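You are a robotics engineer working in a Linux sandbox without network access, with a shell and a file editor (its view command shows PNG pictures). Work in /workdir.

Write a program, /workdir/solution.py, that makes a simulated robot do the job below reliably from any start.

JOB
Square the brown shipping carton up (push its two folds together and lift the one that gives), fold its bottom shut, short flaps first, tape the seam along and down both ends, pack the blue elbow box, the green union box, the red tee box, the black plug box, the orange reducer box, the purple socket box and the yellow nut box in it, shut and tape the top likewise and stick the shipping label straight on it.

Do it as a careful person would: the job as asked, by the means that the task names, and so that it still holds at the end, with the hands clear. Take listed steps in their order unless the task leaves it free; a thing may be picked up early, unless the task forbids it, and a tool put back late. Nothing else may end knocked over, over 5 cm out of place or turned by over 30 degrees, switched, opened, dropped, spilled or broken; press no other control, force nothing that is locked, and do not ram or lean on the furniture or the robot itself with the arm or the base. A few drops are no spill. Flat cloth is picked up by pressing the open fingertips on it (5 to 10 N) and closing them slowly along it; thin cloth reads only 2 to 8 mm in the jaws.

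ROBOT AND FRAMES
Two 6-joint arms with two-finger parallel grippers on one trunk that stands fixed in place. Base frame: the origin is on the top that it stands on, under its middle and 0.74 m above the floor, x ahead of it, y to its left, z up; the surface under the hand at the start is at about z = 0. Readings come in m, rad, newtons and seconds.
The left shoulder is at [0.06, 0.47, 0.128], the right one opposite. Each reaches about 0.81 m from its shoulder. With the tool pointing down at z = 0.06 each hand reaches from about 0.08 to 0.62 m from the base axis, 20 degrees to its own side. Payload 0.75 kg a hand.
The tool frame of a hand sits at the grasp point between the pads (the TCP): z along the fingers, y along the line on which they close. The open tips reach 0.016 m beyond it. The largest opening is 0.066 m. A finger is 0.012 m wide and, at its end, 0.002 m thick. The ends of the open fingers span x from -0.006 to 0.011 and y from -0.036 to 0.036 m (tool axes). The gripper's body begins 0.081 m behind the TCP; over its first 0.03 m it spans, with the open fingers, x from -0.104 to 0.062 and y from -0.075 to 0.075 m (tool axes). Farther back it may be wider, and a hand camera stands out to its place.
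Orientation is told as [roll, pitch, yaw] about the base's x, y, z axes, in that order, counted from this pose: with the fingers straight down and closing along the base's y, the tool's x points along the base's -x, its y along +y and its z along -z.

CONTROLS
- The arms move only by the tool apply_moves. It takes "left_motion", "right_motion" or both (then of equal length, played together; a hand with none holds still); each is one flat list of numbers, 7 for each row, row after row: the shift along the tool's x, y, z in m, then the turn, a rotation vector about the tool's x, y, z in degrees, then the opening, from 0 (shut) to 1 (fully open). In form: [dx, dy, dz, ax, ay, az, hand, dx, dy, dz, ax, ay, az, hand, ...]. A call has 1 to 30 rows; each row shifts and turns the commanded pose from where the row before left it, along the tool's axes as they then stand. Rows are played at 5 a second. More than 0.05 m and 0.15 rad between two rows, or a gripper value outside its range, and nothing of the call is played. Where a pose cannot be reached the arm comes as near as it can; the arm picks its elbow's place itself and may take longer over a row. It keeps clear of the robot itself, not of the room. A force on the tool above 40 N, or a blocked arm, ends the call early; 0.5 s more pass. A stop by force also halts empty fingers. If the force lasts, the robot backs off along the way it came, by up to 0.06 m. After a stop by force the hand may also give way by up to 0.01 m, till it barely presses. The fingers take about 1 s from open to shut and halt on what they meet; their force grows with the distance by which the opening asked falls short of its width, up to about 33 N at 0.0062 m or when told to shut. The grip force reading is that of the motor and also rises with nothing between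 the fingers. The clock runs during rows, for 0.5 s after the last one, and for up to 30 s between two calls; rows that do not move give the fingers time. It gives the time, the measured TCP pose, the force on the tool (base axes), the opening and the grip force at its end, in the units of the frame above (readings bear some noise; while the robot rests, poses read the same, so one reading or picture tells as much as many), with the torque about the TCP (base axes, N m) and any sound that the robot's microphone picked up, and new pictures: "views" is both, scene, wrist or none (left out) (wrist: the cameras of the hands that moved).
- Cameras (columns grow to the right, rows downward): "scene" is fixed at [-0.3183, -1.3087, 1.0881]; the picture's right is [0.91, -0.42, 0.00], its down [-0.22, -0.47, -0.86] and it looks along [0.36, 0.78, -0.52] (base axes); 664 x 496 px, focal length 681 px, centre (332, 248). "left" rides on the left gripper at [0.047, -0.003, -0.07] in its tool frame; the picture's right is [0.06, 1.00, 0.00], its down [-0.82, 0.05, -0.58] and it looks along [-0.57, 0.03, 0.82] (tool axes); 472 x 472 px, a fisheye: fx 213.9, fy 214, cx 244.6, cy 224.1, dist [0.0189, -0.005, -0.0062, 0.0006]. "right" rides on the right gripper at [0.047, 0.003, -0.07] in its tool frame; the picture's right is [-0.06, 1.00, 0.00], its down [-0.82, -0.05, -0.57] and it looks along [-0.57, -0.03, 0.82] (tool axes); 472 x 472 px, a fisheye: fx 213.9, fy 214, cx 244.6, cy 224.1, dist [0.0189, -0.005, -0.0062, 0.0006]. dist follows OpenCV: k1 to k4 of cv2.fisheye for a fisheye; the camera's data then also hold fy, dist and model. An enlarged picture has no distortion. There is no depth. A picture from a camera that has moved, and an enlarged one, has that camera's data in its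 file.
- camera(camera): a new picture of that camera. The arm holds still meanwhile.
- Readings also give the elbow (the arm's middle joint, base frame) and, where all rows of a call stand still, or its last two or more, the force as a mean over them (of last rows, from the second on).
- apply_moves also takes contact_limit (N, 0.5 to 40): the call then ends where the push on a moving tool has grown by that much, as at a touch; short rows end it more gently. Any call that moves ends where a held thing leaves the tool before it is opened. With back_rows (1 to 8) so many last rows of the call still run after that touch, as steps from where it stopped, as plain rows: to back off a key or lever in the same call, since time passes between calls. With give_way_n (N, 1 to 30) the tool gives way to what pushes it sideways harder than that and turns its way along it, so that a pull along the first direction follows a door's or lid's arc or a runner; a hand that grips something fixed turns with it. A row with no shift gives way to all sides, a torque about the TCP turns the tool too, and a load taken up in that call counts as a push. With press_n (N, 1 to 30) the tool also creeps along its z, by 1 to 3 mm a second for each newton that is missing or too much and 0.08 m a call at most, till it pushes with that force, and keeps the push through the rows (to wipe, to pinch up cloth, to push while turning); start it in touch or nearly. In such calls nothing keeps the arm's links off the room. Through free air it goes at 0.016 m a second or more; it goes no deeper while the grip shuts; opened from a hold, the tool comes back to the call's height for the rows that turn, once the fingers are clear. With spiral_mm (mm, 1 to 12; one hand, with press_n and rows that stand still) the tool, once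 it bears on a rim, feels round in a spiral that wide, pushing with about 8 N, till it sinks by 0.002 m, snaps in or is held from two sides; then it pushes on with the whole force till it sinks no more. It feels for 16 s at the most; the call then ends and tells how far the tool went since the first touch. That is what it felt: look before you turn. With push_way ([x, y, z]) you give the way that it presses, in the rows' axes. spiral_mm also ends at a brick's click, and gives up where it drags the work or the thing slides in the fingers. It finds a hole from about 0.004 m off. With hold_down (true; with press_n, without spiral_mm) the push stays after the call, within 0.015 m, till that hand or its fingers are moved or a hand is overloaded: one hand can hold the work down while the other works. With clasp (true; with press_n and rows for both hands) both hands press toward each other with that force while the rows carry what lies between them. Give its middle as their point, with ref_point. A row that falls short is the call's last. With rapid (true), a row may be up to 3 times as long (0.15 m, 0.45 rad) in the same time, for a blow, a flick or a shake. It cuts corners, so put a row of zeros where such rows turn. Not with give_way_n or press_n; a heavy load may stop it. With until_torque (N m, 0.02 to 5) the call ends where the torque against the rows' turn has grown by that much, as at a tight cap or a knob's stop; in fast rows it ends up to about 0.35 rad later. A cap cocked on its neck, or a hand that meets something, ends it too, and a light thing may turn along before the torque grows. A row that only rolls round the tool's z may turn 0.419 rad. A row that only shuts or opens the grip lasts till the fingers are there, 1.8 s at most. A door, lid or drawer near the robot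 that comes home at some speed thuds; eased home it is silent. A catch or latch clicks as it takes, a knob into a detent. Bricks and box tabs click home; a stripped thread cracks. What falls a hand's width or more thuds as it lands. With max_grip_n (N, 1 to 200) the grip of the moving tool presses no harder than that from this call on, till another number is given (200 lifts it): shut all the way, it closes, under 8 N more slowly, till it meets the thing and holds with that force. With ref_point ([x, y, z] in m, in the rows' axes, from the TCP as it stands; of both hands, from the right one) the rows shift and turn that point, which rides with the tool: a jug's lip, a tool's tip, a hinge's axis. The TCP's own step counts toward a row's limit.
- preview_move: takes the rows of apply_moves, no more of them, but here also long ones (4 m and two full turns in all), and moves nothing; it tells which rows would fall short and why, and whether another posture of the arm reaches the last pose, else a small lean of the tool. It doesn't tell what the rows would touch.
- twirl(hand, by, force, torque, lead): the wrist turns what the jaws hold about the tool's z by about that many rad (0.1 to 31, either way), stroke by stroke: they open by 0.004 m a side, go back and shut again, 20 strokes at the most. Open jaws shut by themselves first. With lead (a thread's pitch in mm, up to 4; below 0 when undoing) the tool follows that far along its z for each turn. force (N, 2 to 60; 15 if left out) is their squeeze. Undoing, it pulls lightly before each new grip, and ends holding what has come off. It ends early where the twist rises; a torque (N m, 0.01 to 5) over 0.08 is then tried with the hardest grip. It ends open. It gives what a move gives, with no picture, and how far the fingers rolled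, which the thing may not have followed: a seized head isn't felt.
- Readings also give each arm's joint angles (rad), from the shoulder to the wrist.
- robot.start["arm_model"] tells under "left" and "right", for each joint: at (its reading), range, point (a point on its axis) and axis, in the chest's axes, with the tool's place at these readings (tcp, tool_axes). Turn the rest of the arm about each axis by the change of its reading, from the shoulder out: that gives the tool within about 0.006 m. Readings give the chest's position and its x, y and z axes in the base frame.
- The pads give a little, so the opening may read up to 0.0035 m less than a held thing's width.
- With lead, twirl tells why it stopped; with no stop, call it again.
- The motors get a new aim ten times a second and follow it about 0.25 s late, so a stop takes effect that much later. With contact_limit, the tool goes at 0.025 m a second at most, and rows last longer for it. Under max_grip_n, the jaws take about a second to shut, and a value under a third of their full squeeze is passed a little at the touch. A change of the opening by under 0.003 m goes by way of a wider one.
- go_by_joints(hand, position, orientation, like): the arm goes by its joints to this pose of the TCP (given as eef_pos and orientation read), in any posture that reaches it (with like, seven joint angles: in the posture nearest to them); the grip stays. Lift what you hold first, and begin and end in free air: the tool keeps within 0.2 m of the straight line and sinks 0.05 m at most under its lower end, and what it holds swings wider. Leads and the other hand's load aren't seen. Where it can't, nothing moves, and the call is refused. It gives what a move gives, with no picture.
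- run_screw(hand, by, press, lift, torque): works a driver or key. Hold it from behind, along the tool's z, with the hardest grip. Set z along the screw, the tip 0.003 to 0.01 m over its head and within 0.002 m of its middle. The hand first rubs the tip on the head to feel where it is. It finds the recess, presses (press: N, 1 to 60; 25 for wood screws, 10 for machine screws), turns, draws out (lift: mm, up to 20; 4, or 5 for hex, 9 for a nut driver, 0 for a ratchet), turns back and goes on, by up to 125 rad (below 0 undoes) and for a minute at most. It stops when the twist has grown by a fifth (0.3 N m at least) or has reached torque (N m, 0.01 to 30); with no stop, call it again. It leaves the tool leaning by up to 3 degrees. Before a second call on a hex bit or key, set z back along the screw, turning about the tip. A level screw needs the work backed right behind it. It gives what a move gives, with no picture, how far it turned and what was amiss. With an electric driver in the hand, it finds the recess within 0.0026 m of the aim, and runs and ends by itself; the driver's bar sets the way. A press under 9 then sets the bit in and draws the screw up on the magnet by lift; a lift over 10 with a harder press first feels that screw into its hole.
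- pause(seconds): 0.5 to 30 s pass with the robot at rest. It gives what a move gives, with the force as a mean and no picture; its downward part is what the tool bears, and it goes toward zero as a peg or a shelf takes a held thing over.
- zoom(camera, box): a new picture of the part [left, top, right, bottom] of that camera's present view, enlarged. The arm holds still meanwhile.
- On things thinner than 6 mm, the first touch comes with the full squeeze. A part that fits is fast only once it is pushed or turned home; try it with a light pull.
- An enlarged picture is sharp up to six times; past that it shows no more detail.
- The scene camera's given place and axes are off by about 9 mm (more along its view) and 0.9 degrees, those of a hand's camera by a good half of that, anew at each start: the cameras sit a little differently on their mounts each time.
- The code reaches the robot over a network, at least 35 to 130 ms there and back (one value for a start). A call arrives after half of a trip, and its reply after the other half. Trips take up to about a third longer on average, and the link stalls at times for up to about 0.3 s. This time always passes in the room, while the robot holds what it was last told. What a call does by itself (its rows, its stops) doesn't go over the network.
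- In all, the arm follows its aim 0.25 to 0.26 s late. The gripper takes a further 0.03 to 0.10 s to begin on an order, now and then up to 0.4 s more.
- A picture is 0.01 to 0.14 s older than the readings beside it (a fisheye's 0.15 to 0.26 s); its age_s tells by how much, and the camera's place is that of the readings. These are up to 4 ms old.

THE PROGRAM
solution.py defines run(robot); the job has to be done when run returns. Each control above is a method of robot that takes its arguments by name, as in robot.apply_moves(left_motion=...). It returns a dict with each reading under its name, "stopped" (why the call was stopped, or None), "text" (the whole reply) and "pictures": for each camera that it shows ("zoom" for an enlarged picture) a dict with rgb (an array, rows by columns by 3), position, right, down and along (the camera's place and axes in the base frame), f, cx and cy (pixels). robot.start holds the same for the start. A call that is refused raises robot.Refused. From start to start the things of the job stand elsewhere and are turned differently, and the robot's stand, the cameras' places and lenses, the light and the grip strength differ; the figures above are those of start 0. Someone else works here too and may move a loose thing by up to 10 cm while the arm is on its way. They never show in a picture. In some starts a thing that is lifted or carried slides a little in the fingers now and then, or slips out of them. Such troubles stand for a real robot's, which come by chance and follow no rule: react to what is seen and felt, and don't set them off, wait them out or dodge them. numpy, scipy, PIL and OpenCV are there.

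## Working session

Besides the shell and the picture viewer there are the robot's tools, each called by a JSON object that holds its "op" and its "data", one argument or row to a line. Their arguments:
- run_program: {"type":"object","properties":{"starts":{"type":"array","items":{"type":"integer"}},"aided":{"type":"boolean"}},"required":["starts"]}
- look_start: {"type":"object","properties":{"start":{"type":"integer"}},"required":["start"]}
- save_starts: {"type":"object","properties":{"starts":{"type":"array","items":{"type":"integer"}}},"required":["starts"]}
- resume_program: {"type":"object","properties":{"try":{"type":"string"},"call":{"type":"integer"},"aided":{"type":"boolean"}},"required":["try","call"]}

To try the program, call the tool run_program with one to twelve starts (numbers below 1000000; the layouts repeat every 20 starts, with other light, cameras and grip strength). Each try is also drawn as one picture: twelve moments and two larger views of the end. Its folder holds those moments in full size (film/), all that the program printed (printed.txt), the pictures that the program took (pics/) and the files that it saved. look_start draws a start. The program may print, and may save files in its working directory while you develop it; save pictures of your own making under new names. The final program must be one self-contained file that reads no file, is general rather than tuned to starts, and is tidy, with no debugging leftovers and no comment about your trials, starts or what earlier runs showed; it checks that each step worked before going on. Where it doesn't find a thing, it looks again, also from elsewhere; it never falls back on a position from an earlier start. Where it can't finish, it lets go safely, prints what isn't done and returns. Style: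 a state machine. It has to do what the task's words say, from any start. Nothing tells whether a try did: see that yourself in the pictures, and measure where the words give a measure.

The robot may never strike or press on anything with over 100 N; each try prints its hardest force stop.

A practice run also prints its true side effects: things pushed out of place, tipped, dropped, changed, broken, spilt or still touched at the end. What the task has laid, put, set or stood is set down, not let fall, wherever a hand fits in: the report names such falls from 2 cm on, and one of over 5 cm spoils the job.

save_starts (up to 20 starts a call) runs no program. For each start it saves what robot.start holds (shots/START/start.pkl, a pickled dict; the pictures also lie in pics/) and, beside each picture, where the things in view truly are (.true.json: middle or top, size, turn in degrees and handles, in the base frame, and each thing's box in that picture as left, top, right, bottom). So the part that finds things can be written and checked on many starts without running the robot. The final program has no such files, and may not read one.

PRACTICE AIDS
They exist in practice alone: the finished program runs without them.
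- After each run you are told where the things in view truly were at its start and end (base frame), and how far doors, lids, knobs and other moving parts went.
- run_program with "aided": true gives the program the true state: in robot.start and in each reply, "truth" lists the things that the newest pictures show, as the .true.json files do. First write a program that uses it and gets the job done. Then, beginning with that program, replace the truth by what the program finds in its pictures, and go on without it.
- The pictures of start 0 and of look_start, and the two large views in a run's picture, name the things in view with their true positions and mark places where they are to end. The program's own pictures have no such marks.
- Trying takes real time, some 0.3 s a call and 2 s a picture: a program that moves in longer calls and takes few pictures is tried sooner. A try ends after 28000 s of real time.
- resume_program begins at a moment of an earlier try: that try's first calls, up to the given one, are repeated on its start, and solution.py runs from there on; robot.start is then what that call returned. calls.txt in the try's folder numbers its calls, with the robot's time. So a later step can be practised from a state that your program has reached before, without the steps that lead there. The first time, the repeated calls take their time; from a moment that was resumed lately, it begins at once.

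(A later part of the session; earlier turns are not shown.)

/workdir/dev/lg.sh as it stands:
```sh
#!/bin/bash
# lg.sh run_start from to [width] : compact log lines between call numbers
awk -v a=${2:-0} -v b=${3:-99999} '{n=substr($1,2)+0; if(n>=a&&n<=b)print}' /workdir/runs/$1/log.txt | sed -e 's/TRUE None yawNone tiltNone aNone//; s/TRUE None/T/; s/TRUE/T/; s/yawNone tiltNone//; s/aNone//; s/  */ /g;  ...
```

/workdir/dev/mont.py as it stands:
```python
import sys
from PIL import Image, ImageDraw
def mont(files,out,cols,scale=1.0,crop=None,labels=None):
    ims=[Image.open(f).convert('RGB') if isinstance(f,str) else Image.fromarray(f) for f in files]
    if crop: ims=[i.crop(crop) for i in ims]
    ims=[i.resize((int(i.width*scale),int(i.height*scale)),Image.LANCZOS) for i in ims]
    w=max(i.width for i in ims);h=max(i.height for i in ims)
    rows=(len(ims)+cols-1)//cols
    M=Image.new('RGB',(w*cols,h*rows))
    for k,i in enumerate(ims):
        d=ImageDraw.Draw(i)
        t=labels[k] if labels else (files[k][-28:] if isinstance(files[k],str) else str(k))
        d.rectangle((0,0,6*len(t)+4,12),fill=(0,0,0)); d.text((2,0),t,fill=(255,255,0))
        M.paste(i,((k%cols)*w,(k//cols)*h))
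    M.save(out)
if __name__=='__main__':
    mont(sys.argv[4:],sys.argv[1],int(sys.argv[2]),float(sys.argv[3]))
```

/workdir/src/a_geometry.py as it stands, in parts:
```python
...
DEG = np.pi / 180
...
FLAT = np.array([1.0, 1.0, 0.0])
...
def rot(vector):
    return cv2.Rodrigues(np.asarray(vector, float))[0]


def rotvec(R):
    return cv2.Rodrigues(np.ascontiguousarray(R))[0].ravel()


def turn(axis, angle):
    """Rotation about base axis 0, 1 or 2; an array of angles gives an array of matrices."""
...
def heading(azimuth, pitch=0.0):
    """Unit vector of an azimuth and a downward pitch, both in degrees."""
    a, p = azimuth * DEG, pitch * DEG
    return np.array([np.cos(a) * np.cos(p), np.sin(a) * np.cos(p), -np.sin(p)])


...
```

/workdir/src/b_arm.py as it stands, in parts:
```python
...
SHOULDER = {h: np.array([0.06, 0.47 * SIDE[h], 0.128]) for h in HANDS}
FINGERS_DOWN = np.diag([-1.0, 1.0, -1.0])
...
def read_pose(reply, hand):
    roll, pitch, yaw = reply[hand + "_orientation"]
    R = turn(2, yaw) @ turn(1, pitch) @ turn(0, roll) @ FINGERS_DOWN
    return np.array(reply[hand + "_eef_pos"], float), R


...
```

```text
truly, parts that move: brown shipping carton left wall turns from 90 (shut) to 0 (open) degrees: 2 at the start, 2 to 129.1 on the way, 87.5 at the end; brown shipping carton left top flap turns from 90 (shut) to 0 (open) degrees: 0 at the start, 0 to 0 on the way, 0 at the end; brown shipping carton left bottom flap turns from 90 (shut) to 0 (open) degrees: 0 at the start, -0.3 to 95.8 on the way, 89.8 at the end; brown shipping carton front top flap turns from 90 (shut) to 0 (open) degrees: 0 at the start, -83.9 to 1.1 on the way, -48.6 at the end; brown shipping carton front bottom flap turns from 90 (shut) to 0 (open) degrees: 0 at the start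, -8.6 to 90.3 on the way, 90.1 at the end; brown shipping carton back wall turns from 90 (shut) to 0 (open) degrees: 178 at the start, 50.9 to 178 on the way, 92.5 at the end; brown shipping carton back bottom flap turns from 90 (shut) to 0 (open) degrees: 0 at the start, -8.3 to 90.3 on the way, 90 at the end; brown shipping carton right bottom flap turns from 90 (shut) to 0 (open) degrees: -0 at the start, -0 to 96.7 on the way, 89.8 at the end
fold: a hand jammed at 'fold'
fold: a hand jammed at 'short'
pack: a hand jammed at 'down'
pack: a hand jammed at 'down'
pack: a hand jammed at 'down'
Not done: pack the boxes, fold the top, tape the top, stick the label on

start 3: the program ran to its end; ended at 656 s after 311 calls; force stops 0; side effects: none; picture: runs/080_start3/film.png
truly, at the start (base frame, m): brown shipping carton middle [0.335, 0.054, 0.002], turned -92.0 degrees; blue elbow box middle [0.09, 0.319, 0.018], turned -146.0 degrees; brown shipping carton inside top [0.29, 0.056, 0.079], turned -92.0 degrees; green union box middle [0.424, 0.428, 0.018], turned -91.0 degrees; red tee box middle [0.394, 0.314, 0.018], turned 160.0 degrees; black plug box middle [0.165, 0.222, 0.018], turned 73.0 degrees; orange reducer box middle [0.187, 0.328, 0.018], turned 77.0 degrees; purple socket box middle [0.071, 0.217, 0.018], turned 2.0 degrees; yellow nut box middle [0.252, 0.241, 0.018], turned 55.0 degrees; shipping label middle [0.227, -0.267, 0.075], turned -106.0 degrees; brown shipping carton front bottom flap middle [0.246, 0.058, 0.002], turned to 0.0 degrees (shut 90.0, open 0.0); brown shipping carton back wall middle [0.329, -0.095, 0.011], turned to 178.0 degrees (shut 90.0, open 0.0); brown shipping carton left bottom flap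 middle [0.252, 0.093, 0.008], turned to 0.0 degrees (shut 90.0, open 0.0); brown shipping carton back bottom flap middle [0.24, -0.092, 0.011], turned to 0.0 degrees (shut 90.0, open 0.0); brown shipping carton left wall middle [0.336, 0.089, 0.008], turned to 2.0 degrees (shut 90.0, open 0.0); brown shipping carton front top flap middle [0.424, 0.051, 0.002], turned to 0.0 degrees (shut 90.0, open 0.0)
truly, at the end (base frame, m): brown shipping carton middle [0.366, -0.033, 0.052], turned -67.0 degrees; blue elbow box middle [0.181, 0.234, 0.018], turned -30.0 degrees; brown shipping carton inside top [0.295, -0.063, 0.008], turned -67.0 degrees; green union box middle [0.424, 0.428, 0.018], turned -91.0 degrees; red tee box middle [0.394, 0.314, 0.018], turned 160.0 degrees; black plug box middle [0.112, 0.13, 0.018], turned -60.0 degrees; orange reducer box middle [0.187, 0.328, 0.018], turned 77.0 degrees; purple socket box middle [0.071, 0.217, 0.018], turned 2.0 degrees; yellow nut box middle [0.303, 0.386, 0.018], turned 92.0 degrees; shipping label middle [0.227, -0.267, 0.075], turned -106.0 degrees; red tape gun middle [0.469, -0.446, 0.029], turned -13.0 degrees; brown shipping carton right top flap middle [0.342, -0.169, 0.138], turned to 0.0 degrees (shut 90.0, open 0.0); label feeder middle [0.252, -0.274, 0.038], turned -106.0 degrees; brown shipping carton right wall middle [0.341, -0.169, 0.053], turned to 87.5 degrees (shut 90.0, open 0.0); brown shipping carton back top flap middle [0.201, -0.111, 0.129], turned to -49.4 degrees (shut 90.0, open 0.0); brown shipping carton right bottom flap middle [0.324, -0.134, 0.006], turned to 89.7 degrees (shut 90.0, open 0.0)
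truly, parts that move: brown shipping carton front bottom flap turns from 90 (shut) to 0 (open) degrees: 0 at the start, -0.3 to 90.3 on the way, 89.9 at the end; brown shipping carton back wall turns from 90 (shut) to 0 (open) degrees: 178 at the start, 45 to 178 on the way, 92.5 at the end; brown shipping carton left bottom flap turns from 90 (shut) to 0 (open) degrees: 0 at the start, 0 to 97.4 on the way, 89.7 at the end; brown shipping carton back bottom flap turns from 90 (shut) to 0 (open) degrees: 0 at the start, -2.5 to 90.3 on the way, 89.7 at the end; brown shipping carton left wall turns from 90 (shut) to 0 (open) degrees: 2 at the start, 2 to 135 on the way, 87.5 at the end; brown shipping carton front top flap turns from 90 (shut) to 0 (open) degrees: 0 at the start, -82.7 to 1.3 on the way, -47.8 at the end; brown shipping carton back top flap turns from 90 (shut) to 0 (open) degrees: 0 at the start, -85 to 0 on the way, -49.4 at the end; brown shipping carton left top flap turns from 90 (shut) to 0 (open) degrees: 0 at the start, 0 to 0 on the way, 0 at the end
pack: a hand jammed at 'down'
pack: a hand jammed at 'down'
pack: a hand jammed at 'down'
Not done: pack the boxes, fold the top, tape the top, stick the label on

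start 4: the program ran to its end; ended at 519 s after 246 calls; force stops 2, the hardest at 58 N; side effects: none; picture: runs/080_start4/film.png
truly, at the start (base frame, m): brown shipping carton middle [0.308, 0.052, 0.002], turned -83.0 degrees; blue elbow box middle [0.357, 0.365, 0.018], turned 173.0 degrees; brown shipping carton inside top [0.263, 0.047, 0.079], turned -83.0 degrees; green union box middle [0.259, 0.45, 0.018], turned -59.0 degrees; red tee box middle [0.125, 0.249, 0.018], turned -162.0 degrees; black plug box middle [0.062, 0.328, 0.018], turned -2.0 degrees; orange reducer box middle [0.221, 0.338, 0.018], turned -26.0 degrees; purple socket box middle [0.484, 0.371, 0.018], turned -23.0 degrees; yellow nut box middle [0.349, 0.243, 0.018], turned 74.0 degrees; shipping label middle [0.102, -0.268, 0.075], turned -58.0 degrees; red tape gun middle [0.375, -0.471, 0.029], turned -7.0 degrees; label feeder middle [0.124, -0.254, 0.038], turned -58.0 degrees; brown shipping carton right wall middle [0.329, -0.132, 0.004], turned to 2.0 degrees (shut 90.0, open 0.0); brown shipping carton right top flap middle [0.413, -0.122, 0.004], turned to -0.0 degrees (shut 90.0, open 0.0); brown shipping carton right bottom flap middle [0.245, -0.141, 0.004], turned to -0.0 degrees (shut 90.0, open 0.0); brown shipping carton back wall middle [0.325, -0.097, 0.011], turned to 178.0 degrees (shut 90.0, open 0.0)
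truly, at the end (base frame, m): brown shipping carton middle [0.256, -0.114, 0.127], turned -42.0 degrees; blue elbow box middle [0.357, 0.365, 0.018], turned 173.0 degrees; green union box middle [0.259, 0.45, 0.018], turned -59.0 degrees; red tee box middle [0.125, 0.249, 0.018], turned -162.0 degrees; black plug box middle [0.062, 0.328, 0.018], turned -2.0 degrees; orange reducer box middle [0.221, 0.338, 0.018], turned -26.0 degrees; purple socket box middle [0.484, 0.371, 0.018], turned -23.0 degrees; yellow nut box middle [0.349, 0.243, 0.018], turned 74.0 degrees; shipping label middle [0.102, -0.268, 0.075], turned -58.0 degrees; red tape gun middle [0.375, -0.47, 0.029], turned -7.0 degrees; brown shipping carton left bottom flap middle [0.254, -0.01, 0.174], turned to 88.7 degrees (shut 90.0, open 0.0); brown shipping carton back bottom flap middle [0.343, -0.026, 0.2], turned to 52.8 degrees (shut 90.0, open 0.0); brown shipping carton front bottom flap middle [0.277, -0.091, 0.2], turned to 52.8 degrees (shut 90.0, open 0.0); brown shipping carton left wall middle [0.227, 0.016, 0.127], turned to 87.5 degrees (shut 90.0, open 0.0); brown shipping carton back wall middle [0.364, -0.004, 0.127], turned to 92.5 degrees (shut 90.0, open 0.0); brown shipping carton right bottom flap middle [0.366, -0.107, 0.174], turned to 88.7 degrees (shut 90.0, open 0.0)
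truly, parts that move: brown shipping carton right wall turns from 90 (shut) to 0 (open) degrees: 2 at the start, 2 to 130.6 on the way, 87.5 at the end; brown shipping carton right top flap turns from 90 (shut) to 0 (open) degrees: -0 at the start, -0 to -0 on the way, -0 at the end; brown shipping carton right bottom flap turns from 90 (shut) to 0 (open) degrees: -0 at the start, -0 to 99.9 on the way, 88.7 at the end; brown shipping carton back wall turns from 90 (shut) to 0 (open) degrees: 178 at the start, 49.4 to 178 on the way, 92.5 at the end; brown shipping carton left top flap turns from 90 (shut) to 0 (open) degrees: 0 at the start, 0 to 0 on the way, 0 at the end; brown shipping carton left wall turns from 90 (shut) to 0 (open) degrees: 2 at the start, 2 to 130.6 on the way, 87.5 at the end; brown shipping carton left bottom flap turns from 90 (shut) to 0 (open) degrees: 0 at the start, 0 to 97 on the way, 88.7 at the end; brown shipping carton front bottom flap turns from 90 (shut) to 0 (open) degrees: 0 at the start, -1.5 to 90.3 on the way, 52.8 at the end
survey: the black is not to be seen
take_gun: a move was stopped: stopped in row 8 (right hand): the force on the tool passed its limit at 58 N (the readings are from after the stop); the commanded pose is now the measured one
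CRASH TypeError("unsupported operand type(s) for -: 'float' and 'NoneType'")

start 5: the program ran to its end; ended at 1074 s after 553 calls; force stops 0; side effects: none; picture: runs/080_start5/film.png
truly, at the start (base frame, m): brown shipping carton middle [0.374, 0.078, 0.002], turned -87.0 degrees; blue elbow box middle [0.114, 0.024, 0.018], turned 70.0 degrees; brown shipping carton inside top [0.329, 0.076, 0.079], turned -87.0 degrees; green union box middle [0.146, 0.151, 0.018], turned -47.0 degrees; red tee box middle [0.539, 0.394, 0.018], turned -82.0 degrees; black plug box middle [0.371, 0.35, 0.018], turned -35.0 degrees; orange reducer box middle [0.14, 0.275, 0.018], turned 74.0 degrees; purple socket box middle [0.265, 0.276, 0.018], turned 42.0 degrees; yellow nut box middle [0.257, 0.497, 0.018], turned 90.0 degrees; shipping label middle [0.322, -0.246, 0.075], turned -90.0 degrees; red tape gun middle [0.351, -0.431, 0.029], turned 7.0 degrees; label feeder middle [0.348, -0.247, 0.038], turned -90.0 degrees; brown shipping carton left wall middle [0.372, 0.113, 0.008], turned to 2.0 degrees (shut 90.0, open 0.0); brown shipping carton left bottom flap middle [0.287, 0.11, 0.008], turned to 0.0 degrees (shut 90.0, open 0.0); orange t-shirt middle [0.23, -0.793, 0.026]; brown shipping carton left top flap middle [0.457, 0.117, 0.008], turned to 0.0 degrees (shut 90.0, open 0.0)
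truly, at the end (base frame, m): brown shipping carton middle [0.382, 0.021, 0.052], turned -52.0 degrees; shipping label middle [0.352, -0.017, 0.105], turned 40.0 degrees; red tape gun middle [0.352, -0.437, 0.029], turned 25.0 degrees; label feeder middle [0.348, -0.247, 0.038], turned -90.0 degrees; brown shipping carton right wall middle [0.392, -0.116, 0.052], turned to 87.6 degrees (shut 90.0, open 0.0); brown shipping carton right top flap middle [0.368, -0.087, 0.099], turned to 90.0 degrees (shut 90.0, open 0.0); brown shipping carton back top flap middle [0.295, -0.055, 0.103], turned to 90.1 degrees (shut 90.0, open 0.0); brown shipping carton back wall middle [0.265, -0.079, 0.052], turned to 92.4 degrees (shut 90.0, open 0.0); brown shipping carton left wall middle [0.254, 0.059, 0.052], turned to 87.6 degrees (shut 90.0, open 0.0); brown shipping carton left top flap middle [0.279, 0.03, 0.099], turned to 90.0 degrees (shut 90.0, open 0.0); brown shipping carton front top flap middle [0.352, -0.002, 0.103], turned to 90.3 degrees (shut 90.0, open 0.0); orange t-shirt middle [0.23, -0.793, 0.026]; carton leaflet middle [0.601, 0.075, 0.133], turned -88.0 degrees
truly, parts that move: brown shipping carton left wall turns from 90 (shut) to 0 (open) degrees: 2 at the start, 2 to 131 on the way, 87.6 at the end; brown shipping carton left bottom flap turns from 90 (shut) to 0 (open) degrees: 0 at the start, 0 to 102.3 on the way, 89.7 at the end; brown shipping carton left top flap turns from 90 (shut) to 0 (open) degrees: 0 at the start, 0 to 99.9 on the way, 90 at the end; brown shipping carton right top flap turns from 90 (shut) to 0 (open) degrees: -0 at the start, -0 to 99.8 on the way, 90 at the end; brown shipping carton front bottom flap turns from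 90 (shut) to 0 (open) degrees: 0 at the start, -1.5 to 90.3 on the way, 90 at the end; brown shipping carton front top flap turns from 90 (shut) to 0 (open) degrees: 0 at the start, -84.9 to 90.3 on the way, 90.3 at the end; brown shipping carton back bottom flap turns from 90 (shut) to 0 (open) degrees: 0 at the start, -1.5 to 90.3 on the way, 90 at the end; brown shipping carton back wall turns from 90 (shut) to 0 (open) degrees: 178 at the start, 49 to 178 on the way, 92.4 at the end
The carton is packed, sealed and labelled.

start 6: the program ran to its end; ended at 158 s after 78 calls; force stops 0; side effects: none; picture: runs/080_start6/film.png
truly, at the start (base frame, m): brown shipping carton middle [0.349, 0.099, 0.002], turned -98.0 degrees; blue elbow box middle [0.578, 0.348, 0.018], turned -56.0 degrees; brown shipping carton inside top [0.305, 0.105, 0.079], turned -98.0 degrees; green union box middle [0.316, 0.399, 0.018], turned 119.0 degrees; red tee box middle [0.453, 0.318, 0.018], turned -164.0 degrees; black plug box middle [0.194, 0.311, 0.018], turned -46.0 degrees; orange reducer box middle [0.17, 0.091, 0.018], turned 84.0 degrees; purple socket box middle [0.362, 0.3, 0.018], turned 101.0 degrees; yellow nut box middle [0.232, 0.419, 0.018], turned 61.0 degrees; shipping label middle [0.237, -0.243, 0.075], turned -84.0 degrees; red tape gun middle [0.355, -0.391, 0.029], turned 1.0 degrees; label feeder middle [0.262, -0.24, 0.038], turned -84.0 degrees; orange t-shirt middle [0.23, -0.793, 0.026]; brown shipping carton left bottom flap middle [0.27, 0.146, 0.008], turned to 0.0 degrees (shut 90.0, open 0.0); brown shipping carton left wall middle [0.354, 0.134, 0.008], turned to 2.0 degrees (shut 90.0, open 0.0); brown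 shipping carton right top flap middle [0.407, -0.096, 0.004], turned to -0.0 degrees (shut 90.0, open 0.0)
truly, at the end (base frame, m): brown shipping carton middle [0.349, 0.099, 0.002], turned -98.0 degrees; blue elbow box middle [0.578, 0.348, 0.018], turned -56.0 degrees; brown shipping carton inside top [0.305, 0.105, 0.079], turned -98.0 degrees; green union box middle [0.316, 0.399, 0.018], turned 119.0 degrees; red tee box middle [0.453, 0.318, 0.018], turned -164.0 degrees; black plug box middle [0.194, 0.311, 0.018], turned -46.0 degrees; orange reducer box middle [0.17, 0.091, 0.018], turned 84.0 degrees; purple socket box middle [0.362, 0.3, 0.018], turned 101.0 degrees; yellow nut box middle [0.232, 0.419, 0.018], turned 61.0 degrees; shipping label middle [0.237, -0.243, 0.075], turned -84.0 degrees; red tape gun middle [0.355, -0.391, 0.029], turned 1.0 degrees; label feeder middle [0.262, -0.24, 0.038], turned -84.0 degrees; brown shipping carton left wall middle [0.354, 0.134, 0.008], turned to 2.0 degrees (shut 90.0, open 0.0); brown shipping carton left bottom flap middle [0.27, 0.146, 0.008], turned to 0.0 degrees (shut 90.0, open 0.0); brown shipping carton left top flap middle [0.438, 0.122, 0.008], turned to 0.0 degrees (shut 90.0, open 0.0); brown shipping carton front bottom flap middle [0.261, 0.112, 0.002], turned to 0.0 degrees (shut 90.0, open 0.0)
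truly, parts that move: brown shipping carton left bottom flap turns from 90 (shut) to 0 (open) degrees: 0 at the start, 0 to 0 on the way, 0 at the end; brown shipping carton left wall turns from 90 (shut) to 0 (open) degrees: 2 at the start, 2 to 2 on the way, 2 at the end; brown shipping carton right top flap turns from 90 (shut) to 0 (open) degrees: -0 at the start, -0 to -0 on the way, -0 at the end; brown shipping carton left top flap turns from 90 (shut) to 0 (open) degrees: 0 at the start, 0 to 0 on the way, 0 at the end; brown shipping carton front bottom flap turns from 90 (shut) to 0 (open) degrees: 0 at the start, 0 to 0 on the way, 0 at the end; brown shipping carton front top flap turns from 90 (shut) to 0 (open) degrees: 0 at the start, 0 to 0 on the way, 0 at the end; brown shipping carton back wall turns from 90 (shut) to 0 (open) degrees: 178 at the start, 178 to 178 on the way, 178 at the end; brown shipping carton back bottom flap turns from 90 (shut) to 0 (open) degrees: 0 at the start, 0 to 0 on the way, 0 at the end
make_room: a hand jammed at 'down'
make_room: a hand jammed at 'down'
make_room: a hand jammed at 'down'
Not done: square the carton, fold the bottom, tape the bottom, pack the boxes, fold the top, tape the top, stick the label on

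start 7: the program ran to its end; ended at 540 s after 277 calls; force stops 0; side effects: none; picture: runs/080_start7/film.png
truly, at the start (base frame, m): brown shipping carton middle [0.316, 0.112, 0.002], turned -82.0 degrees; blue elbow box middle [0.144, 0.215, 0.018], turned -134.0 degrees; brown shipping carton inside top [0.272, 0.105, 0.079], turned -82.0 degrees; green union box middle [0.438, 0.267, 0.018], turned -160.0 degrees; red tee box middle [0.499, 0.354, 0.018], turned 154.0 degrees; black plug box middle [0.404, 0.491, 0.018], turned 49.0 degrees; orange reducer box middle [0.1, 0.298, 0.018], turned -158.0 degrees; purple socket box middle [0.275, 0.377, 0.018], turned 20.0 degrees; yellow nut box middle [0.305, 0.284, 0.018], turned -18.0 degrees; shipping label middle [0.214, -0.229, 0.075], turned -85.0 degrees; red tape gun middle [0.377, -0.402, 0.029], turned 4.0 degrees; label feeder middle [0.24, -0.227, 0.038], turned -85.0 degrees; brown shipping carton left wall middle [0.312, 0.146, 0.008], turned to 2.0 degrees (shut 90.0, open 0.0); brown shipping carton left bottom flap middle [0.228, 0.135, 0.008], turned to 0.0 degrees (shut 90.0, open 0.0); brown shipping carton left top flap middle [0.396, 0.158, 0.008], turned to 0.0 degrees (shut 90.0, open 0.0); brown shipping carton front bottom flap middle [0.229, 0.099, 0.002], turned to 0.0 degrees (shut 90.0, open 0.0)
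truly, at the end (base frame, m): brown shipping carton middle [0.278, -0.078, 0.127], turned -45.0 degrees; blue elbow box middle [0.083, 0.177, 0.018], turned -60.0 degrees; brown shipping carton inside top [0.332, -0.024, 0.171], turned -45.0 degrees; green union box middle [0.443, 0.282, 0.018], turned 149.0 degrees; red tee box middle [0.499, 0.354, 0.018], turned 154.0 degrees; black plug box middle [0.404, 0.491, 0.018], turned 49.0 degrees; orange reducer box middle [0.1, 0.298, 0.018], turned -158.0 degrees; purple socket box middle [0.275, 0.377, 0.018], turned 20.0 degrees; yellow nut box middle [0.372, 0.341, 0.018], turned 0.0 degrees; shipping label middle [0.214, -0.229, 0.075], turned -85.0 degrees; red tape gun middle [0.379, -0.404, 0.029], turned -10.0 degrees; label feeder middle [0.24, -0.227, 0.038], turned -85.0 degrees; brown shipping carton right wall middle [0.414, -0.105, 0.127], turned to 87.4 degrees (shut 90.0, open 0.0); brown shipping carton right bottom flap middle [0.388, -0.077, 0.173], turned to 89.9 degrees (shut 90.0, open 0.0); brown shipping carton right top flap middle [0.413, -0.105, 0.042], turned to 0.0 degrees (shut 90.0, open 0.0); brown shipping carton front bottom flap middle [0.305, -0.051, 0.177], turned to 90.3 degrees (shut 90.0, open 0.0)
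truly, parts that move: brown shipping carton left wall turns from 90 (shut) to 0 (open) degrees: 2 at the start, 2 to 135 on the way, 87.4 at the end; brown shipping carton left bottom flap turns from 90 (shut) to 0 (open) degrees: 0 at the start, -0.2 to 98.7 on the way, 89.9 at the end; brown shipping carton left top flap turns from 90 (shut) to 0 (open) degrees: 0 at the start, 0 to 0 on the way, 0 at the end; brown shipping carton front bottom flap turns from 90 (shut) to 0 (open) degrees: 0 at the start, 0 to 90.3 on the way, 90.3 at the end; brown shipping carton front top flap turns from 90 (shut) to 0 (open) degrees: 0 at the start, 0 to 0 on the way, 0 at the end; brown shipping carton back wall turns from 90 (shut) to 0 (open) degrees: 178 at the start, 45 to 178 on the way, 92.6 at the end; brown shipping carton back top flap turns from 90 (shut) to 0 (open) degrees: 0 at the start, 0 to 0 on the way, 0 at the end; brown shipping carton right wall turns from 90 (shut) to 0 (open) degrees: 2 at the start, 2 to 135 on the way, 87.4 at the end
turn_over: the right arm has no way to do this
turn_over: the right arm has no way to do this
turn_over: the right arm has no way to do this
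Not done: pack the boxes, fold the top, tape the top, stick the label on

start 8: the program ran to its end; ended at 1274 s after 709 calls; force stops 2, the hardest at 47 N; side effects: none; picture: runs/080_start8/film.png
truly, at the start (base frame, m): brown shipping carton middle [0.359, 0.103, 0.002], turned -95.0 degrees; blue elbow box middle [0.235, 0.339, 0.018], turned 86.0 degrees; brown shipping carton inside top [0.315, 0.107, 0.079], turned -95.0 degrees; green union box middle [0.453, 0.286, 0.018], turned -178.0 degrees; red tee box middle [0.574, 0.31, 0.018], turned 158.0 degrees; black plug box middle [0.256, 0.484, 0.018], turned 179.0 degrees; orange reducer box middle [0.102, 0.188, 0.018], turned -174.0 degrees; purple socket box middle [0.365, 0.495, 0.018], turned 124.0 degrees; yellow nut box middle [0.337, 0.311, 0.018], turned -133.0 degrees; shipping label middle [0.272, -0.227, 0.075], turned -84.0 degrees; brown shipping carton back bottom flap middle [0.257, -0.038, 0.011], turned to 0.0 degrees (shut 90.0, open 0.0); brown shipping carton back wall middle [0.346, -0.046, 0.011], turned to 178.0 degrees (shut 90.0, open 0.0); brown shipping carton front bottom flap middle [0.271, 0.111, 0.002], turned to 0.0 degrees (shut 90.0, open 0.0); brown shipping carton left bottom flap middle [0.278, 0.146, 0.008], turned to 0.0 degrees (shut 90.0, open 0.0); brown shipping carton left wall middle [0.362, 0.138, 0.008], turned to 2.0 degrees (shut 90.0, open 0.0); brown shipping carton back top flap middle [0.434, -0.054, 0.011], turned to 0.0 degrees (shut 90.0, open 0.0)
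truly, at the end (base frame, m): brown shipping carton middle [0.403, 0.047, 0.052], turned -49.0 degrees; shipping label middle [0.335, -0.025, 0.109], turned 36.0 degrees; red tape gun middle [0.48, -0.433, 0.029], turned -23.0 degrees; label feeder middle [0.298, -0.224, 0.038], turned -84.0 degrees; brown shipping carton right wall middle [0.421, -0.09, 0.052], turned to 87.5 degrees (shut 90.0, open 0.0); brown shipping carton right top flap middle [0.395, -0.062, 0.099], turned to 89.9 degrees (shut 90.0, open 0.0); brown shipping carton left wall middle [0.274, 0.079, 0.052], turned to 87.5 degrees (shut 90.0, open 0.0); brown shipping carton left top flap middle [0.3, 0.051, 0.099], turned to 89.9 degrees (shut 90.0, open 0.0); brown shipping carton back top flap middle [0.321, -0.033, 0.103], turned to 90.3 degrees (shut 90.0, open 0.0); brown shipping carton back wall middle [0.292, -0.058, 0.052], turned to 92.5 degrees (shut 90.0, open 0.0); brown shipping carton front top flap middle [0.375, 0.022, 0.103], turned to 90.2 degrees (shut 90.0, open 0.0); brown shipping carton left bottom flap middle [0.3, 0.051, 0.005], turned to 89.7 degrees (shut 90.0, open 0.0); orange t-shirt middle [0.23, -0.793, 0.026]
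truly, parts that move: brown shipping carton back bottom flap turns from 90 (shut) to 0 (open) degrees: 0 at the start, -22.6 to 90.3 on the way, 90 at the end; brown shipping carton back wall turns from 90 (shut) to 0 (open) degrees: 178 at the start, 45 to 178 on the way, 92.5 at the end; brown shipping carton front bottom flap turns from 90 (shut) to 0 (open) degrees: 0 at the start, -22.3 to 90.3 on the way, 90 at the end; brown shipping carton left bottom flap turns from 90 (shut) to 0 (open) degrees: 0 at the start, -0.1 to 101.7 on the way, 89.7 at the end; brown shipping carton left wall turns from 90 (shut) to 0 (open) degrees: 2 at the start, 2 to 135 on the way, 87.5 at the end; brown shipping carton back top flap turns from 90 (shut) to 0 (open) degrees: 0 at the start, -85.5 to 90.3 on the way, 90.3 at the end; brown shipping carton left top flap turns from 90 (shut) to 0 (open) degrees: 0 at the start, 0 to 100.8 on the way, 89.9 at the end; brown shipping carton front top flap turns from 90 (shut) to 0 (open) degrees: 0 at the start, -85.1 to 90.3 on the way, 90.2 at the end
square: a move was stopped: stopped in row 7 (left hand): the force on the tool passed its limit at 46 N (the readings are from after the stop); the commanded pose is now the measured one
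square: a move was stopped: stopped in row 7 (left hand): the force on the tool passed its limit at 47 N (the readings are from after the stop); the commanded pose is now the measured one
pack: the black is not to be seen
pack: the left arm cannot follow the path
The carton is packed, sealed and labelled.

start 9: the program ran to its end; ended at 151 s after 72 calls; force stops 0; side effects: none; picture: runs/080_start9/film.png
truly, at the start (base frame, m): brown shipping carton middle [0.369, 0.089, 0.002], turned -98.0 degrees; blue elbow box middle [0.298, 0.318, 0.018], turned 89.0 degrees; brown shipping carton inside top [0.324, 0.095, 0.079], turned -98.0 degrees; green union box middle [0.243, 0.453, 0.018], turned -90.0 degrees; red tee box middle [0.523, 0.339, 0.018], turned -179.0 degrees; black plug box middle [0.377, 0.307, 0.018], turned -127.0 degrees; orange reducer box middle [0.45, 0.423, 0.018], turned -51.0 degrees; purple socket box middle [0.125, 0.21, 0.018], turned 145.0 degrees; yellow nut box middle [0.174, 0.36, 0.018], turned -12.0 degrees; shipping label middle [0.255, -0.223, 0.075], turned -104.0 degrees; red tape gun middle [0.357, -0.44, 0.029], turned -7.0 degrees; label feeder middle [0.28, -0.229, 0.038], turned -104.0 degrees; brown shipping carton left bottom flap middle [0.289, 0.136, 0.008], turned to 0.0 degrees (shut 90.0, open 0.0); orange t-shirt middle [0.23, -0.793, 0.026]; brown shipping carton left wall middle [0.373, 0.124, 0.008], turned to 2.0 degrees (shut 90.0, open 0.0); brown shipping carton right top flap middle [0.426, -0.106, 0.004], turned to -0.0 degrees (shut 90.0, open 0.0)
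truly, at the end (base frame, m): brown shipping carton middle [0.369, 0.089, 0.002], turned -98.0 degrees; blue elbow box middle [0.298, 0.318, 0.018], turned 89.0 degrees; brown shipping carton inside top [0.324, 0.095, 0.079], turned -98.0 degrees; green union box middle [0.243, 0.453, 0.018], turned -90.0 degrees; red tee box middle [0.523, 0.339, 0.018], turned -179.0 degrees; black plug box middle [0.377, 0.307, 0.018], turned -127.0 degrees; orange reducer box middle [0.45, 0.423, 0.018], turned -51.0 degrees; purple socket box middle [0.125, 0.21, 0.018], turned 145.0 degrees; yellow nut box middle [0.174, 0.36, 0.018], turned -12.0 degrees; shipping label middle [0.255, -0.223, 0.075], turned -104.0 degrees; red tape gun middle [0.357, -0.44, 0.029], turned -7.0 degrees; label feeder middle [0.28, -0.229, 0.038], turned -104.0 degrees; brown shipping carton left bottom flap middle [0.289, 0.136, 0.008], turned to 0.0 degrees (shut 90.0, open 0.0); brown shipping carton left wall middle [0.373, 0.124, 0.008], turned to 2.0 degrees (shut 90.0, open 0.0); brown shipping carton right top flap middle [0.426, -0.106, 0.004], turned to -0.0 degrees (shut 90.0, open 0.0); brown shipping carton right wall middle [0.342, -0.094, 0.004], turned to 2.0 degrees (shut 90.0, open 0.0)
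truly, parts that move: brown shipping carton left bottom flap turns from 90 (shut) to 0 (open) degrees: 0 at the start, 0 to 0 on the way, 0 at the end; brown shipping carton left wall turns from 90 (shut) to 0 (open) degrees: 2 at the start, 2 to 2 on the way, 2 at the end; brown shipping carton right top flap turns from 90 (shut) to 0 (open) degrees: -0 at the start, -0 to -0 on the way, -0 at the end; brown shipping carton left top flap turns from 90 (shut) to 0 (open) degrees: 0 at the start, 0 to 0 on the way, 0 at the end; brown shipping carton front bottom flap turns from 90 (shut) to 0 (open) degrees: 0 at the start, 0 to 0 on the way, 0 at the end; brown shipping carton front top flap turns from 90 (shut) to 0 (open) degrees: 0 at the start, 0 to 0 on the way, 0 at the end; brown shipping carton back bottom flap turns from 90 (shut) to 0 (open) degrees: 0 at the start, 0 to 0 on the way, 0 at the end; brown shipping carton back wall turns from 90 (shut) to 0 (open) degrees: 178 at the start, 178 to 178 on the way, 178 at the end
make_room: a hand jammed at 'down'
make_room: a hand jammed at 'down'
make_room: a hand jammed at 'down'
Not done: square the carton, fold the bottom, tape the bottom, pack the boxes, fold the top, tape the top, stick the label on
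```

```bash
cd /workdir
for n in 0 6 9; do dev/lg.sh 080_start$n 0 999 150 | grep -B9 -m1 TROUBLE; done; for n in 2 3; do dev/lg.sh 080_start$n 0 999 150 | grep -B7 "TROUBLE.*'down'" | head -8; done
```

```text
#43 t102 go r 0.99 q[0.4 0. 1.5 -0. 1.6 0. ]
#45 t105 look r 0.1s car 10/10 
#47 t106 look s 0.3s car 54/54 gun 66/98 ora 9/15 UNSURE ['black']
#47 t106 ===== make_room cpu 9 pics 19 real 139
#47 t106 place ('fold', 'tape') [0.31 0.02 -46. ] [np.float64(0.78), np.float64(0.81)]
#47 t106 go l 0.96 [1, 0, 0.07] q[-0.6 -0.6 2.6 -0. 1.2 -0.6]
#50 t121 look ls 0.2s car 72/89 UNSURE ['black']
#50 t121 carton [304 58 6] [-74 90 0] sk2 up[0 0 0 0] | T yaw-74.0 tilt0 a2 
#51 t123 down l[0 -4 13] w66 T yaw-74.0 tilt0 a2 
#51 t123 TROUBLE run:1593 < script_run:3288 < pick_box:1944 < take_box_aside:1935 < clear_boxes:2054 < make_room:2162 < do_make_room:2984 :: a hand ja
#43 t105 look r 0.1s car 19/20 UNSURE ['black']
#43 t105 go r 0.99 q[0.4 0. 1.5 0. 1.6 0. ]
#45 t107 look r 0.1s car 15/15 fee 34/55 UNSURE ['black']
#47 t109 look s 0.1s car 135/137 fee 49/71 
#47 t109 ===== make_room cpu 12 pics 19 real 139
#47 t109 place ('fold', 'tape') [0.33 -0.02 -50. ] [np.float64(0.95), np.float64(0.97)]
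#47 t109 go l 0.69 [-1, 0, 0.07] q[-0.3 -0.5 2.5 0. 1.1 1.7]
#50 t117 look ls 0.2s car 39/40 bla 49/92 
#51 t118 down l[-2 0 23] w66 T a2 
#51 t118 TROUBLE run:1593 < script_run:3288 < pick_box:1944 < take_box_aside:1935 < clear_boxes:2054 < make_room:2162 < do_make_room:2984 :: a hand ja
#43 t105 go r 0.99 q[0.4 0.1 1.5 -0. 1.6 0. ]
#45 t107 look r 0.1s car 8/9 gun 72/80[13,1,-1] 
#47 t109 look s 0.1s car 80/80 gun 56/85 bla 10/16 yel 10/15 
#47 t109 ===== make_room cpu 10 pics 19 real 138
#47 t109 place ('fold', 'tape') [0.33 0. -50. ] [np.float64(0.82), np.float64(0.88)]
#47 t109 go l 0.98 [1, 0, 0.07] q[-0.7 -0.5 2.5 0. 1.2 -0.5]
#50 t116 look ls 0.4s car 36/50 bla 12/24 
#50 t116 carton [364 15 6] [-98 90 0] sk2 up[0 0 0 0] | T yaw-98.0 tilt0 a2 
#51 t118 down l[0 0 7] w66 T yaw-98.0 tilt0 a2 
#51 t118 TROUBLE run:1593 < script_run:3288 < pick_box:1944 < take_box_aside:1935 < clear_boxes:2054 < make_room:2162 < do_make_room:2984 :: a hand ja
#328 t669 leave l[1 1 2] w0 r[1 -4 -1] w0 T [322 -6 52] yaw-49.0 tilt90 a88 bT-51 fT-49
#331 t669 look lrs 0.3s car 365/389 bla 8/14 
#331 t669 carton [325 -9 52] [-50 0 0] sk93 up[-51 -1 -48 1] | T [322 -6 52] yaw-49.0 tilt90 a88 bT-51 fT-49
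#332 t674 ===== pack cpu 64 pics 120 real 835
#332 t674 go l 0.50 [1, 0, 0.07] q[-0.3 -0.5 2.5 -0. 1.1 -1.7]
#336 t680 look ls 0.1s 
#337 t682 down l[-2 0 49] w66 T yaw-49.0 tilt90 a88 bT-51
#337 t682 TROUBLE run:1593 < script_run:3288 < pick_box:1944 < pack_box:2858 < do_pack:3057 :: a hand jammed at 'down'
#264 t594 leave l[1 1 -2] w0 r[-1 1 0] w0 T [296 -66 52] yaw-67.0 tilt90 a88 bT-49 fT-48
#267 t594 look lrs 0.3s car 330/360 
#267 t594 carton [301 -70 53] [-67 0 0] sk93 up[-49 0 -49 0] | T [296 -66 52] yaw-67.0 tilt90 a88 bT-49 fT-48
#268 t598 ===== pack cpu 100 pics 93 real 785
#268 t598 go l -0.59 [-1, 38, 0.07] q[-2. -0. 2.4 0.3 1.4 0.4]
#272 t603 look ls 0.1s 
#273 t605 down l[-5 -4 8] w66 T [296 -66 53] yaw-67.0 tilt90 a88 
#273 t605 TROUBLE run:1593 < script_run:3288 < pick_box:1944 < take_box_aside:1935 < pack_box:2857 < do_pack:3057 :: a hand jammed at 'down'
```

View /workdir/runs/080_start5/film.png

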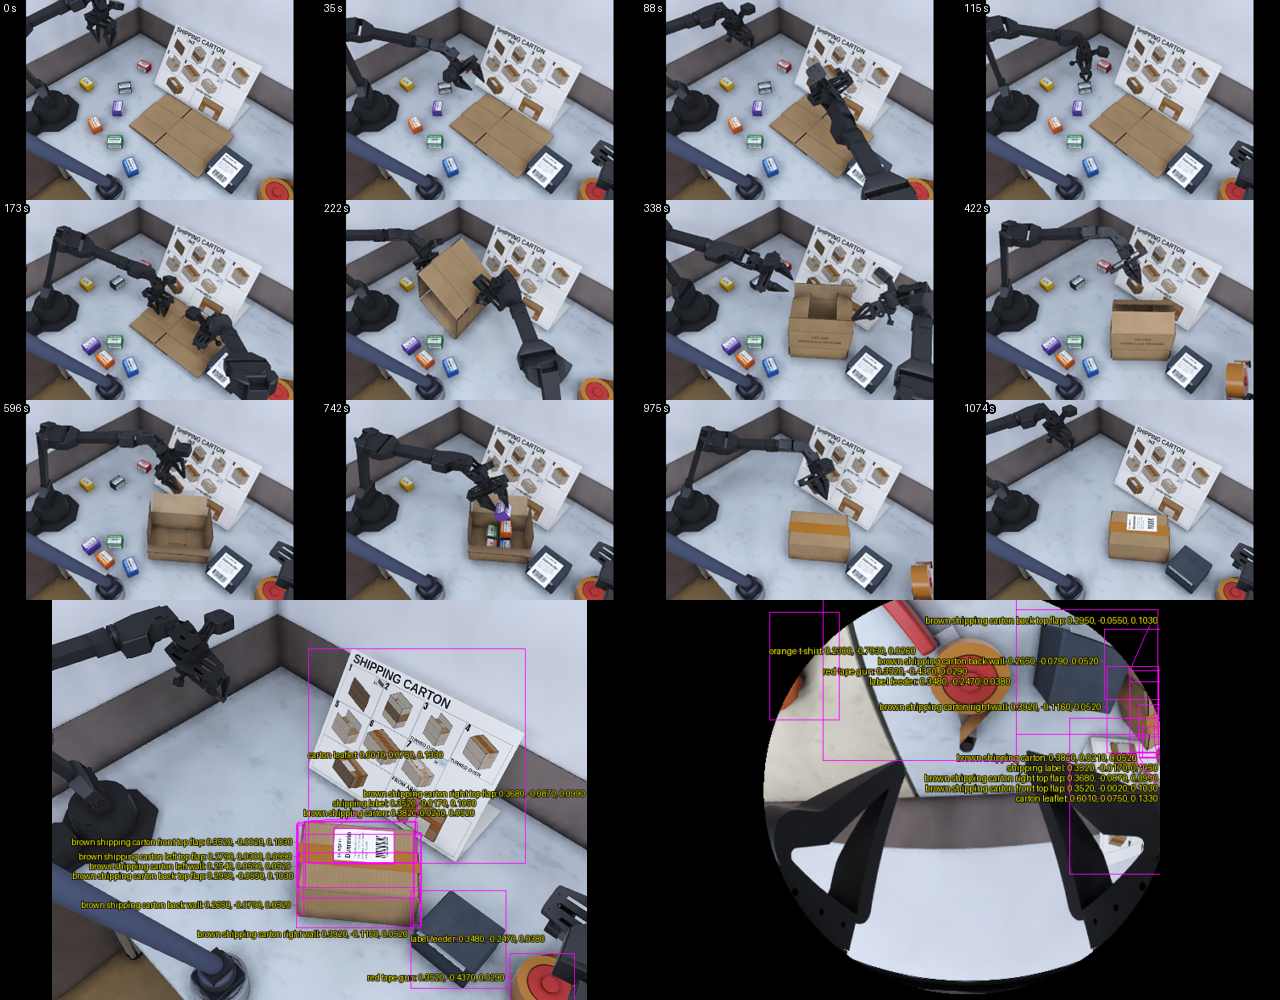

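```bash
cd /workdir && python3 dev/mont.py tmp/m1.png 3 0.8 runs/080_start0/looks/050_l.jpg runs/080_start6/looks/050_l.jpg runs/080_start9/looks/050_l.jpg runs/080_start2/looks/336_l.jpg runs/080_start3/looks/272_l.jpg runs/080_start3/looks/272_s.jpg; for n in 0 6 9; do grep found runs/080_start$n/log.txt | tr '\n' ';' | sed 's/  */ /g; s/found//g'; echo; done; cat src/i_survey.py
```

```text
#5 t5  carton [325 118 7] [-75. 90. 0.];#5 t5  gun [ 403 -351 29] [-13. 0. -0.];#5 t5  feeder [ 314 -175 37] [-89. 0. 0.];#5 t5  blue [290 373 18] [68. 0. 0.];#5 t5  red [383 406 18] [124. 0. -0.];#5 t5  purple [554 460 18] [69. -0. -0.];#5 t5  yellow [301 509 18] [-19. -0. 0.];#7 t9  purple [520 356 18] [63. 0. 0.];#7 t9  leaflet [553 30 0] [ 0. -0. 30.];#7 t9  blue [280 308 18] [67. 0. -0.];#7 t9  green [490 94 18] [131. 0. 0.];#9 t17  black [472 183 18] [137. -0. 0.];#23 t56  orange [187 382 18] [1. 0. 0.];
#5 t4  carton [327 22 6] [-97. 90. -0.];#5 t4  gun [ 351 -387 29] [1. 0. 0.];#5 t4  feeder [ 256 -239 36] [-82. -0. -0.];#5 t4  leaflet [472 -61 0] [ 1. 0. 30.];#5 t4  blue [564 348 18] [124. -0. 0.];#5 t4  green [300 390 18] [121. -0. -0.];#5 t4  red [435 313 18] [17. 0. -0.];#5 t4  black [184 306 18] [136. -0. -0.];#5 t4  orange [161 86 18] [85. -0. -0.];#5 t4  purple [347 293 18] [100. -0. -0.];#5 t4  yellow [217 408 18] [62. -0. -0.];#25 t60  blue [582 355 18] [136. -0. -0.];#39 t95  red [459 295 18] [188. -0. 0.];#39 t95  orange [194 71 18] [68. -0. -0.];
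#5 t5  carton [347 35 7] [-97. 90. 0.];#5 t5  gun [ 357 -424 29] [-5. 0. 0.];#5 t5  blue [282 338 18] [90. -0. 0.];#5 t5  red [508 367 18] [176. 0. 0.];#5 t5  black [361 329 18] [56. 0. 0.];#5 t5  purple [109 225 18] [148. -0. -0.];#10 t19  feeder [ 293 -235 37] [-104. 0. -0.];#10 t19  leaflet [530 18 0] [-1. -0. 30.];#22 t55  yellow [182 365 18] [-11. 0. -0.];#24 t58  green [247 460 18] [91. 0. 0.];#26 t60  orange [457 426 18] [129. 0. 0.];
# ---------------------------------------------------------------- the first look round

WANTED = ("carton", "gun", "feeder", "leaflet", *BOXES)


class Surveying(Handwork):
    """Finds all the things, and learns the arms' reading errors by viewing them from varied postures."""

    def find_missing(self, view):
        for name in WANTED:
            if name not in self.belief or name in self.eyes.unsure:
                self.eyes.seek(name, [view])

    def take_stock(self, camera):
        view = self.eyes.look(camera)
        if "carton" not in self.belief:
            self.eyes.seek("carton", [view])
        over_bench = camera in HANDS and self.belief.tool(camera)[1][2, 2] < -0.85
        if "carton" in self.belief:
            self.eyes.study([view], fingers=over_bench)
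        self.find_missing(view)
        return view

    def find_side_wall(self, view):
        """The left elbow may swing out as far as the foot of the wall, where the bright bench ends."""
        across = np.arange(0.5, 0.76, 0.002)
        pixels = view.pixels(np.array([[(x, y, 0) for y in across] for x in np.linspace(0.2, 0.6, 11)]))
        bright = view.sample(pixels).mean(axis=2) > 0.55
        ends = [np.flatnonzero(row[:-12] & ~np.convolve(row, np.ones(12), "valid")[1:].astype(bool) & shown[12:])
                for row, shown in zip(bright, view.shows(pixels))]
        feet = np.array([across[end[0]] for end in ends if len(end)])
        if len(feet) >= 6 and (np.abs(feet - np.median(feet)) < 0.008).sum() >= 6:
            self.arms.walls[1] = np.median(feet) - 0.002

    def varied_postures(self, hand, target, count):
        """Postures that all show a point and differ as much as possible, in a short order."""
        rng, bearing = self.arms.rng, azimuth_of(target - SHOULDER[hand])
        options = [(0, [vantage(target + rng.uniform(-0.06, 0.06, 3) * FLAT, bearing + rng.uniform(-80, 80),
                                rng.uniform(32, 80), rng.uniform(0.24, 0.32), rng.uniform(-150, 150))]) for _ in range(150)]
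        usable = [c.start for c in self.arms.rate(hand, options, Room(self.arms, hand)) if c.score > 0.85]
        picked = [self.arms.posture(hand)]
        weights = np.array([2.5, 2.5, 2, 0.8, 1.3, 0.5])
        for _ in range(min(count, len(usable))):
            picked.append(max(usable, key=lambda q: min(norm(weights * (q - other)) for other in picked)))
        tours = ([picked[0], *order, picked[0]] for order in itertools.permutations(picked[1:]))
        return min(tours, key=lambda tour: np.abs(np.diff(tour, axis=0)).max(axis=1).sum())[1:-1]

    def survey(self):
        arms, belief, eyes = self.arms, self.belief, self.eyes
        for camera in ("scene", *HANDS):
            eyes.view(camera, self.robot.start["pictures"][camera])
        arms.keep_out = [fixture((0.4, 0, 0), (0.7, 1.4, 0.2)), fixture((0.58, 0.03, 0.15), (0.2, 0.6, 0.3))]
        self.open_to(dict.fromkeys(HANDS, FULL_OPENING))
        self.rest(*HANDS)
        self.find_missing(eyes.close_up(BENCH_MIDDLE, 0.45))
        for hand in HANDS:
            for attempt in range(4):
                middle = belief["carton"][:3] * FLAT if "carton" in belief else BENCH_MIDDLE
                self.face(middle + 0.06 * SIDE[hand] * Y, [hand], attempt, pitch=75)
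                self.take_stock(hand)
                if "carton" in belief and "carton" not in eyes.unsure:
                    break
            else:
                raise Trouble("the carton is not to be seen")
            for q in self.varied_postures(hand, belief["carton"][:3] * FLAT, 5):
                try:
                    arms.travel(**{hand: q})
                except NoPath:
                    continue
                self.take_stock(hand)
            for x, y in ((0.1, 0.26), (0.25, 0.36), (0.44, 0.33))[hand == "right":]:
                self.face(np.array([x, y * SIDE[hand], 0]), [hand], pitch=75)
                view = self.take_stock(hand)
                if hand == "left":
                    self.find_side_wall(view)
            self.rest(hand)
        eyes.study([eyes.close_up(BENCH_MIDDLE, 0.4)])
        for name in WANTED:
            if name not in belief and not self.search(name) and name != "leaflet":
                raise Trouble(f"the {name} is not to be seen")
        arms.keep_out = [] if "leaflet" in belief else arms.keep_out[1:]
```

View /workdir/tmp/m1.png

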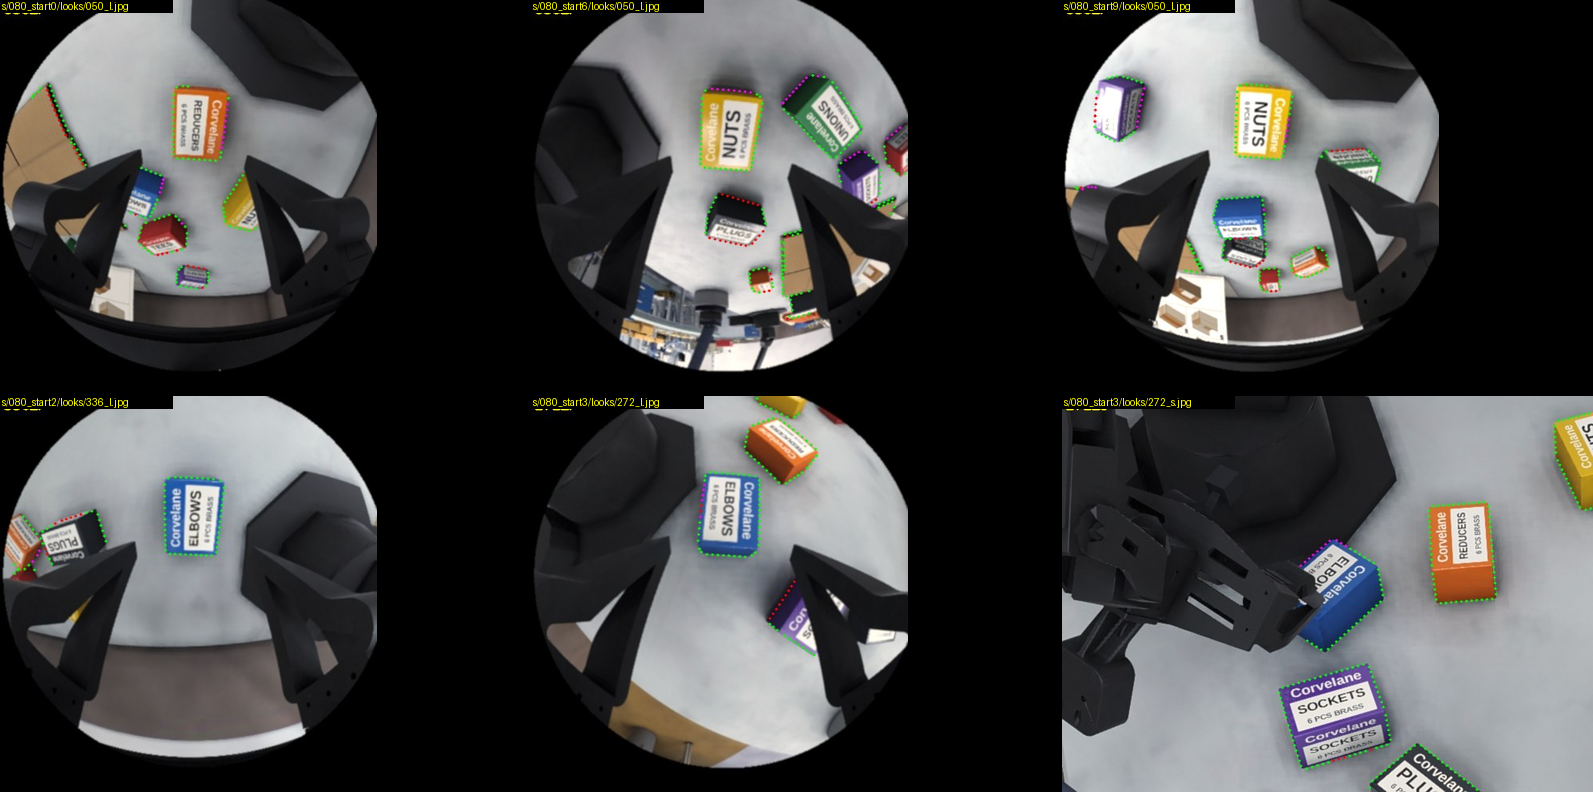

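```bash
cd /workdir && cat src/a_geometry.py src/b_arm.py > solution.py && cat >> solution.py <<'E'
import pickle
def run(robot):
    rng=np.random.default_rng(0); out=[]
    p0,R0=read_pose(robot.start,'left')
    for k in range(260):
        az=rng.uniform(-100,15); lean=rng.choice([0,0,20,38,55]); la=rng.uniform(-180,180); roll=rng.uniform(-150,150); z=rng.choice([0.034,0.034,0.06,0.1])
        R=rot(heading(la)*lean*DEG)@turn(2,(az+roll)*DEG)@FINGERS_DOWN
        rs=np.r_[0.3,0.3,np.arange(0.27,0.1,-0.008)]; zs=np.r_[0.25,np.full(len(rs)-1,z)]
        p,Rr=p0,R0; rows=[]; ps=[]
        for r,zz in zip(rs,zs):
            q=SHOULDER['left']*FLAT+r*heading(az)+zz*Z; ps.append(q)
            rows+=[*((q-p)@Rr),*(rotvec(Rr.T@R)/DEG),1.0]; p,Rr=q,R
        try: t=robot.preview_move(left_motion=[float(x) for x in rows])['text']
        except robot.Refused as e: t='REFUSED '+str(e)
        out.append((ps,R,t))
        if k<3: print(t[:700])
    pickle.dump(out,open('probe.pkl','wb'))
E
```

```text
(no output)
```

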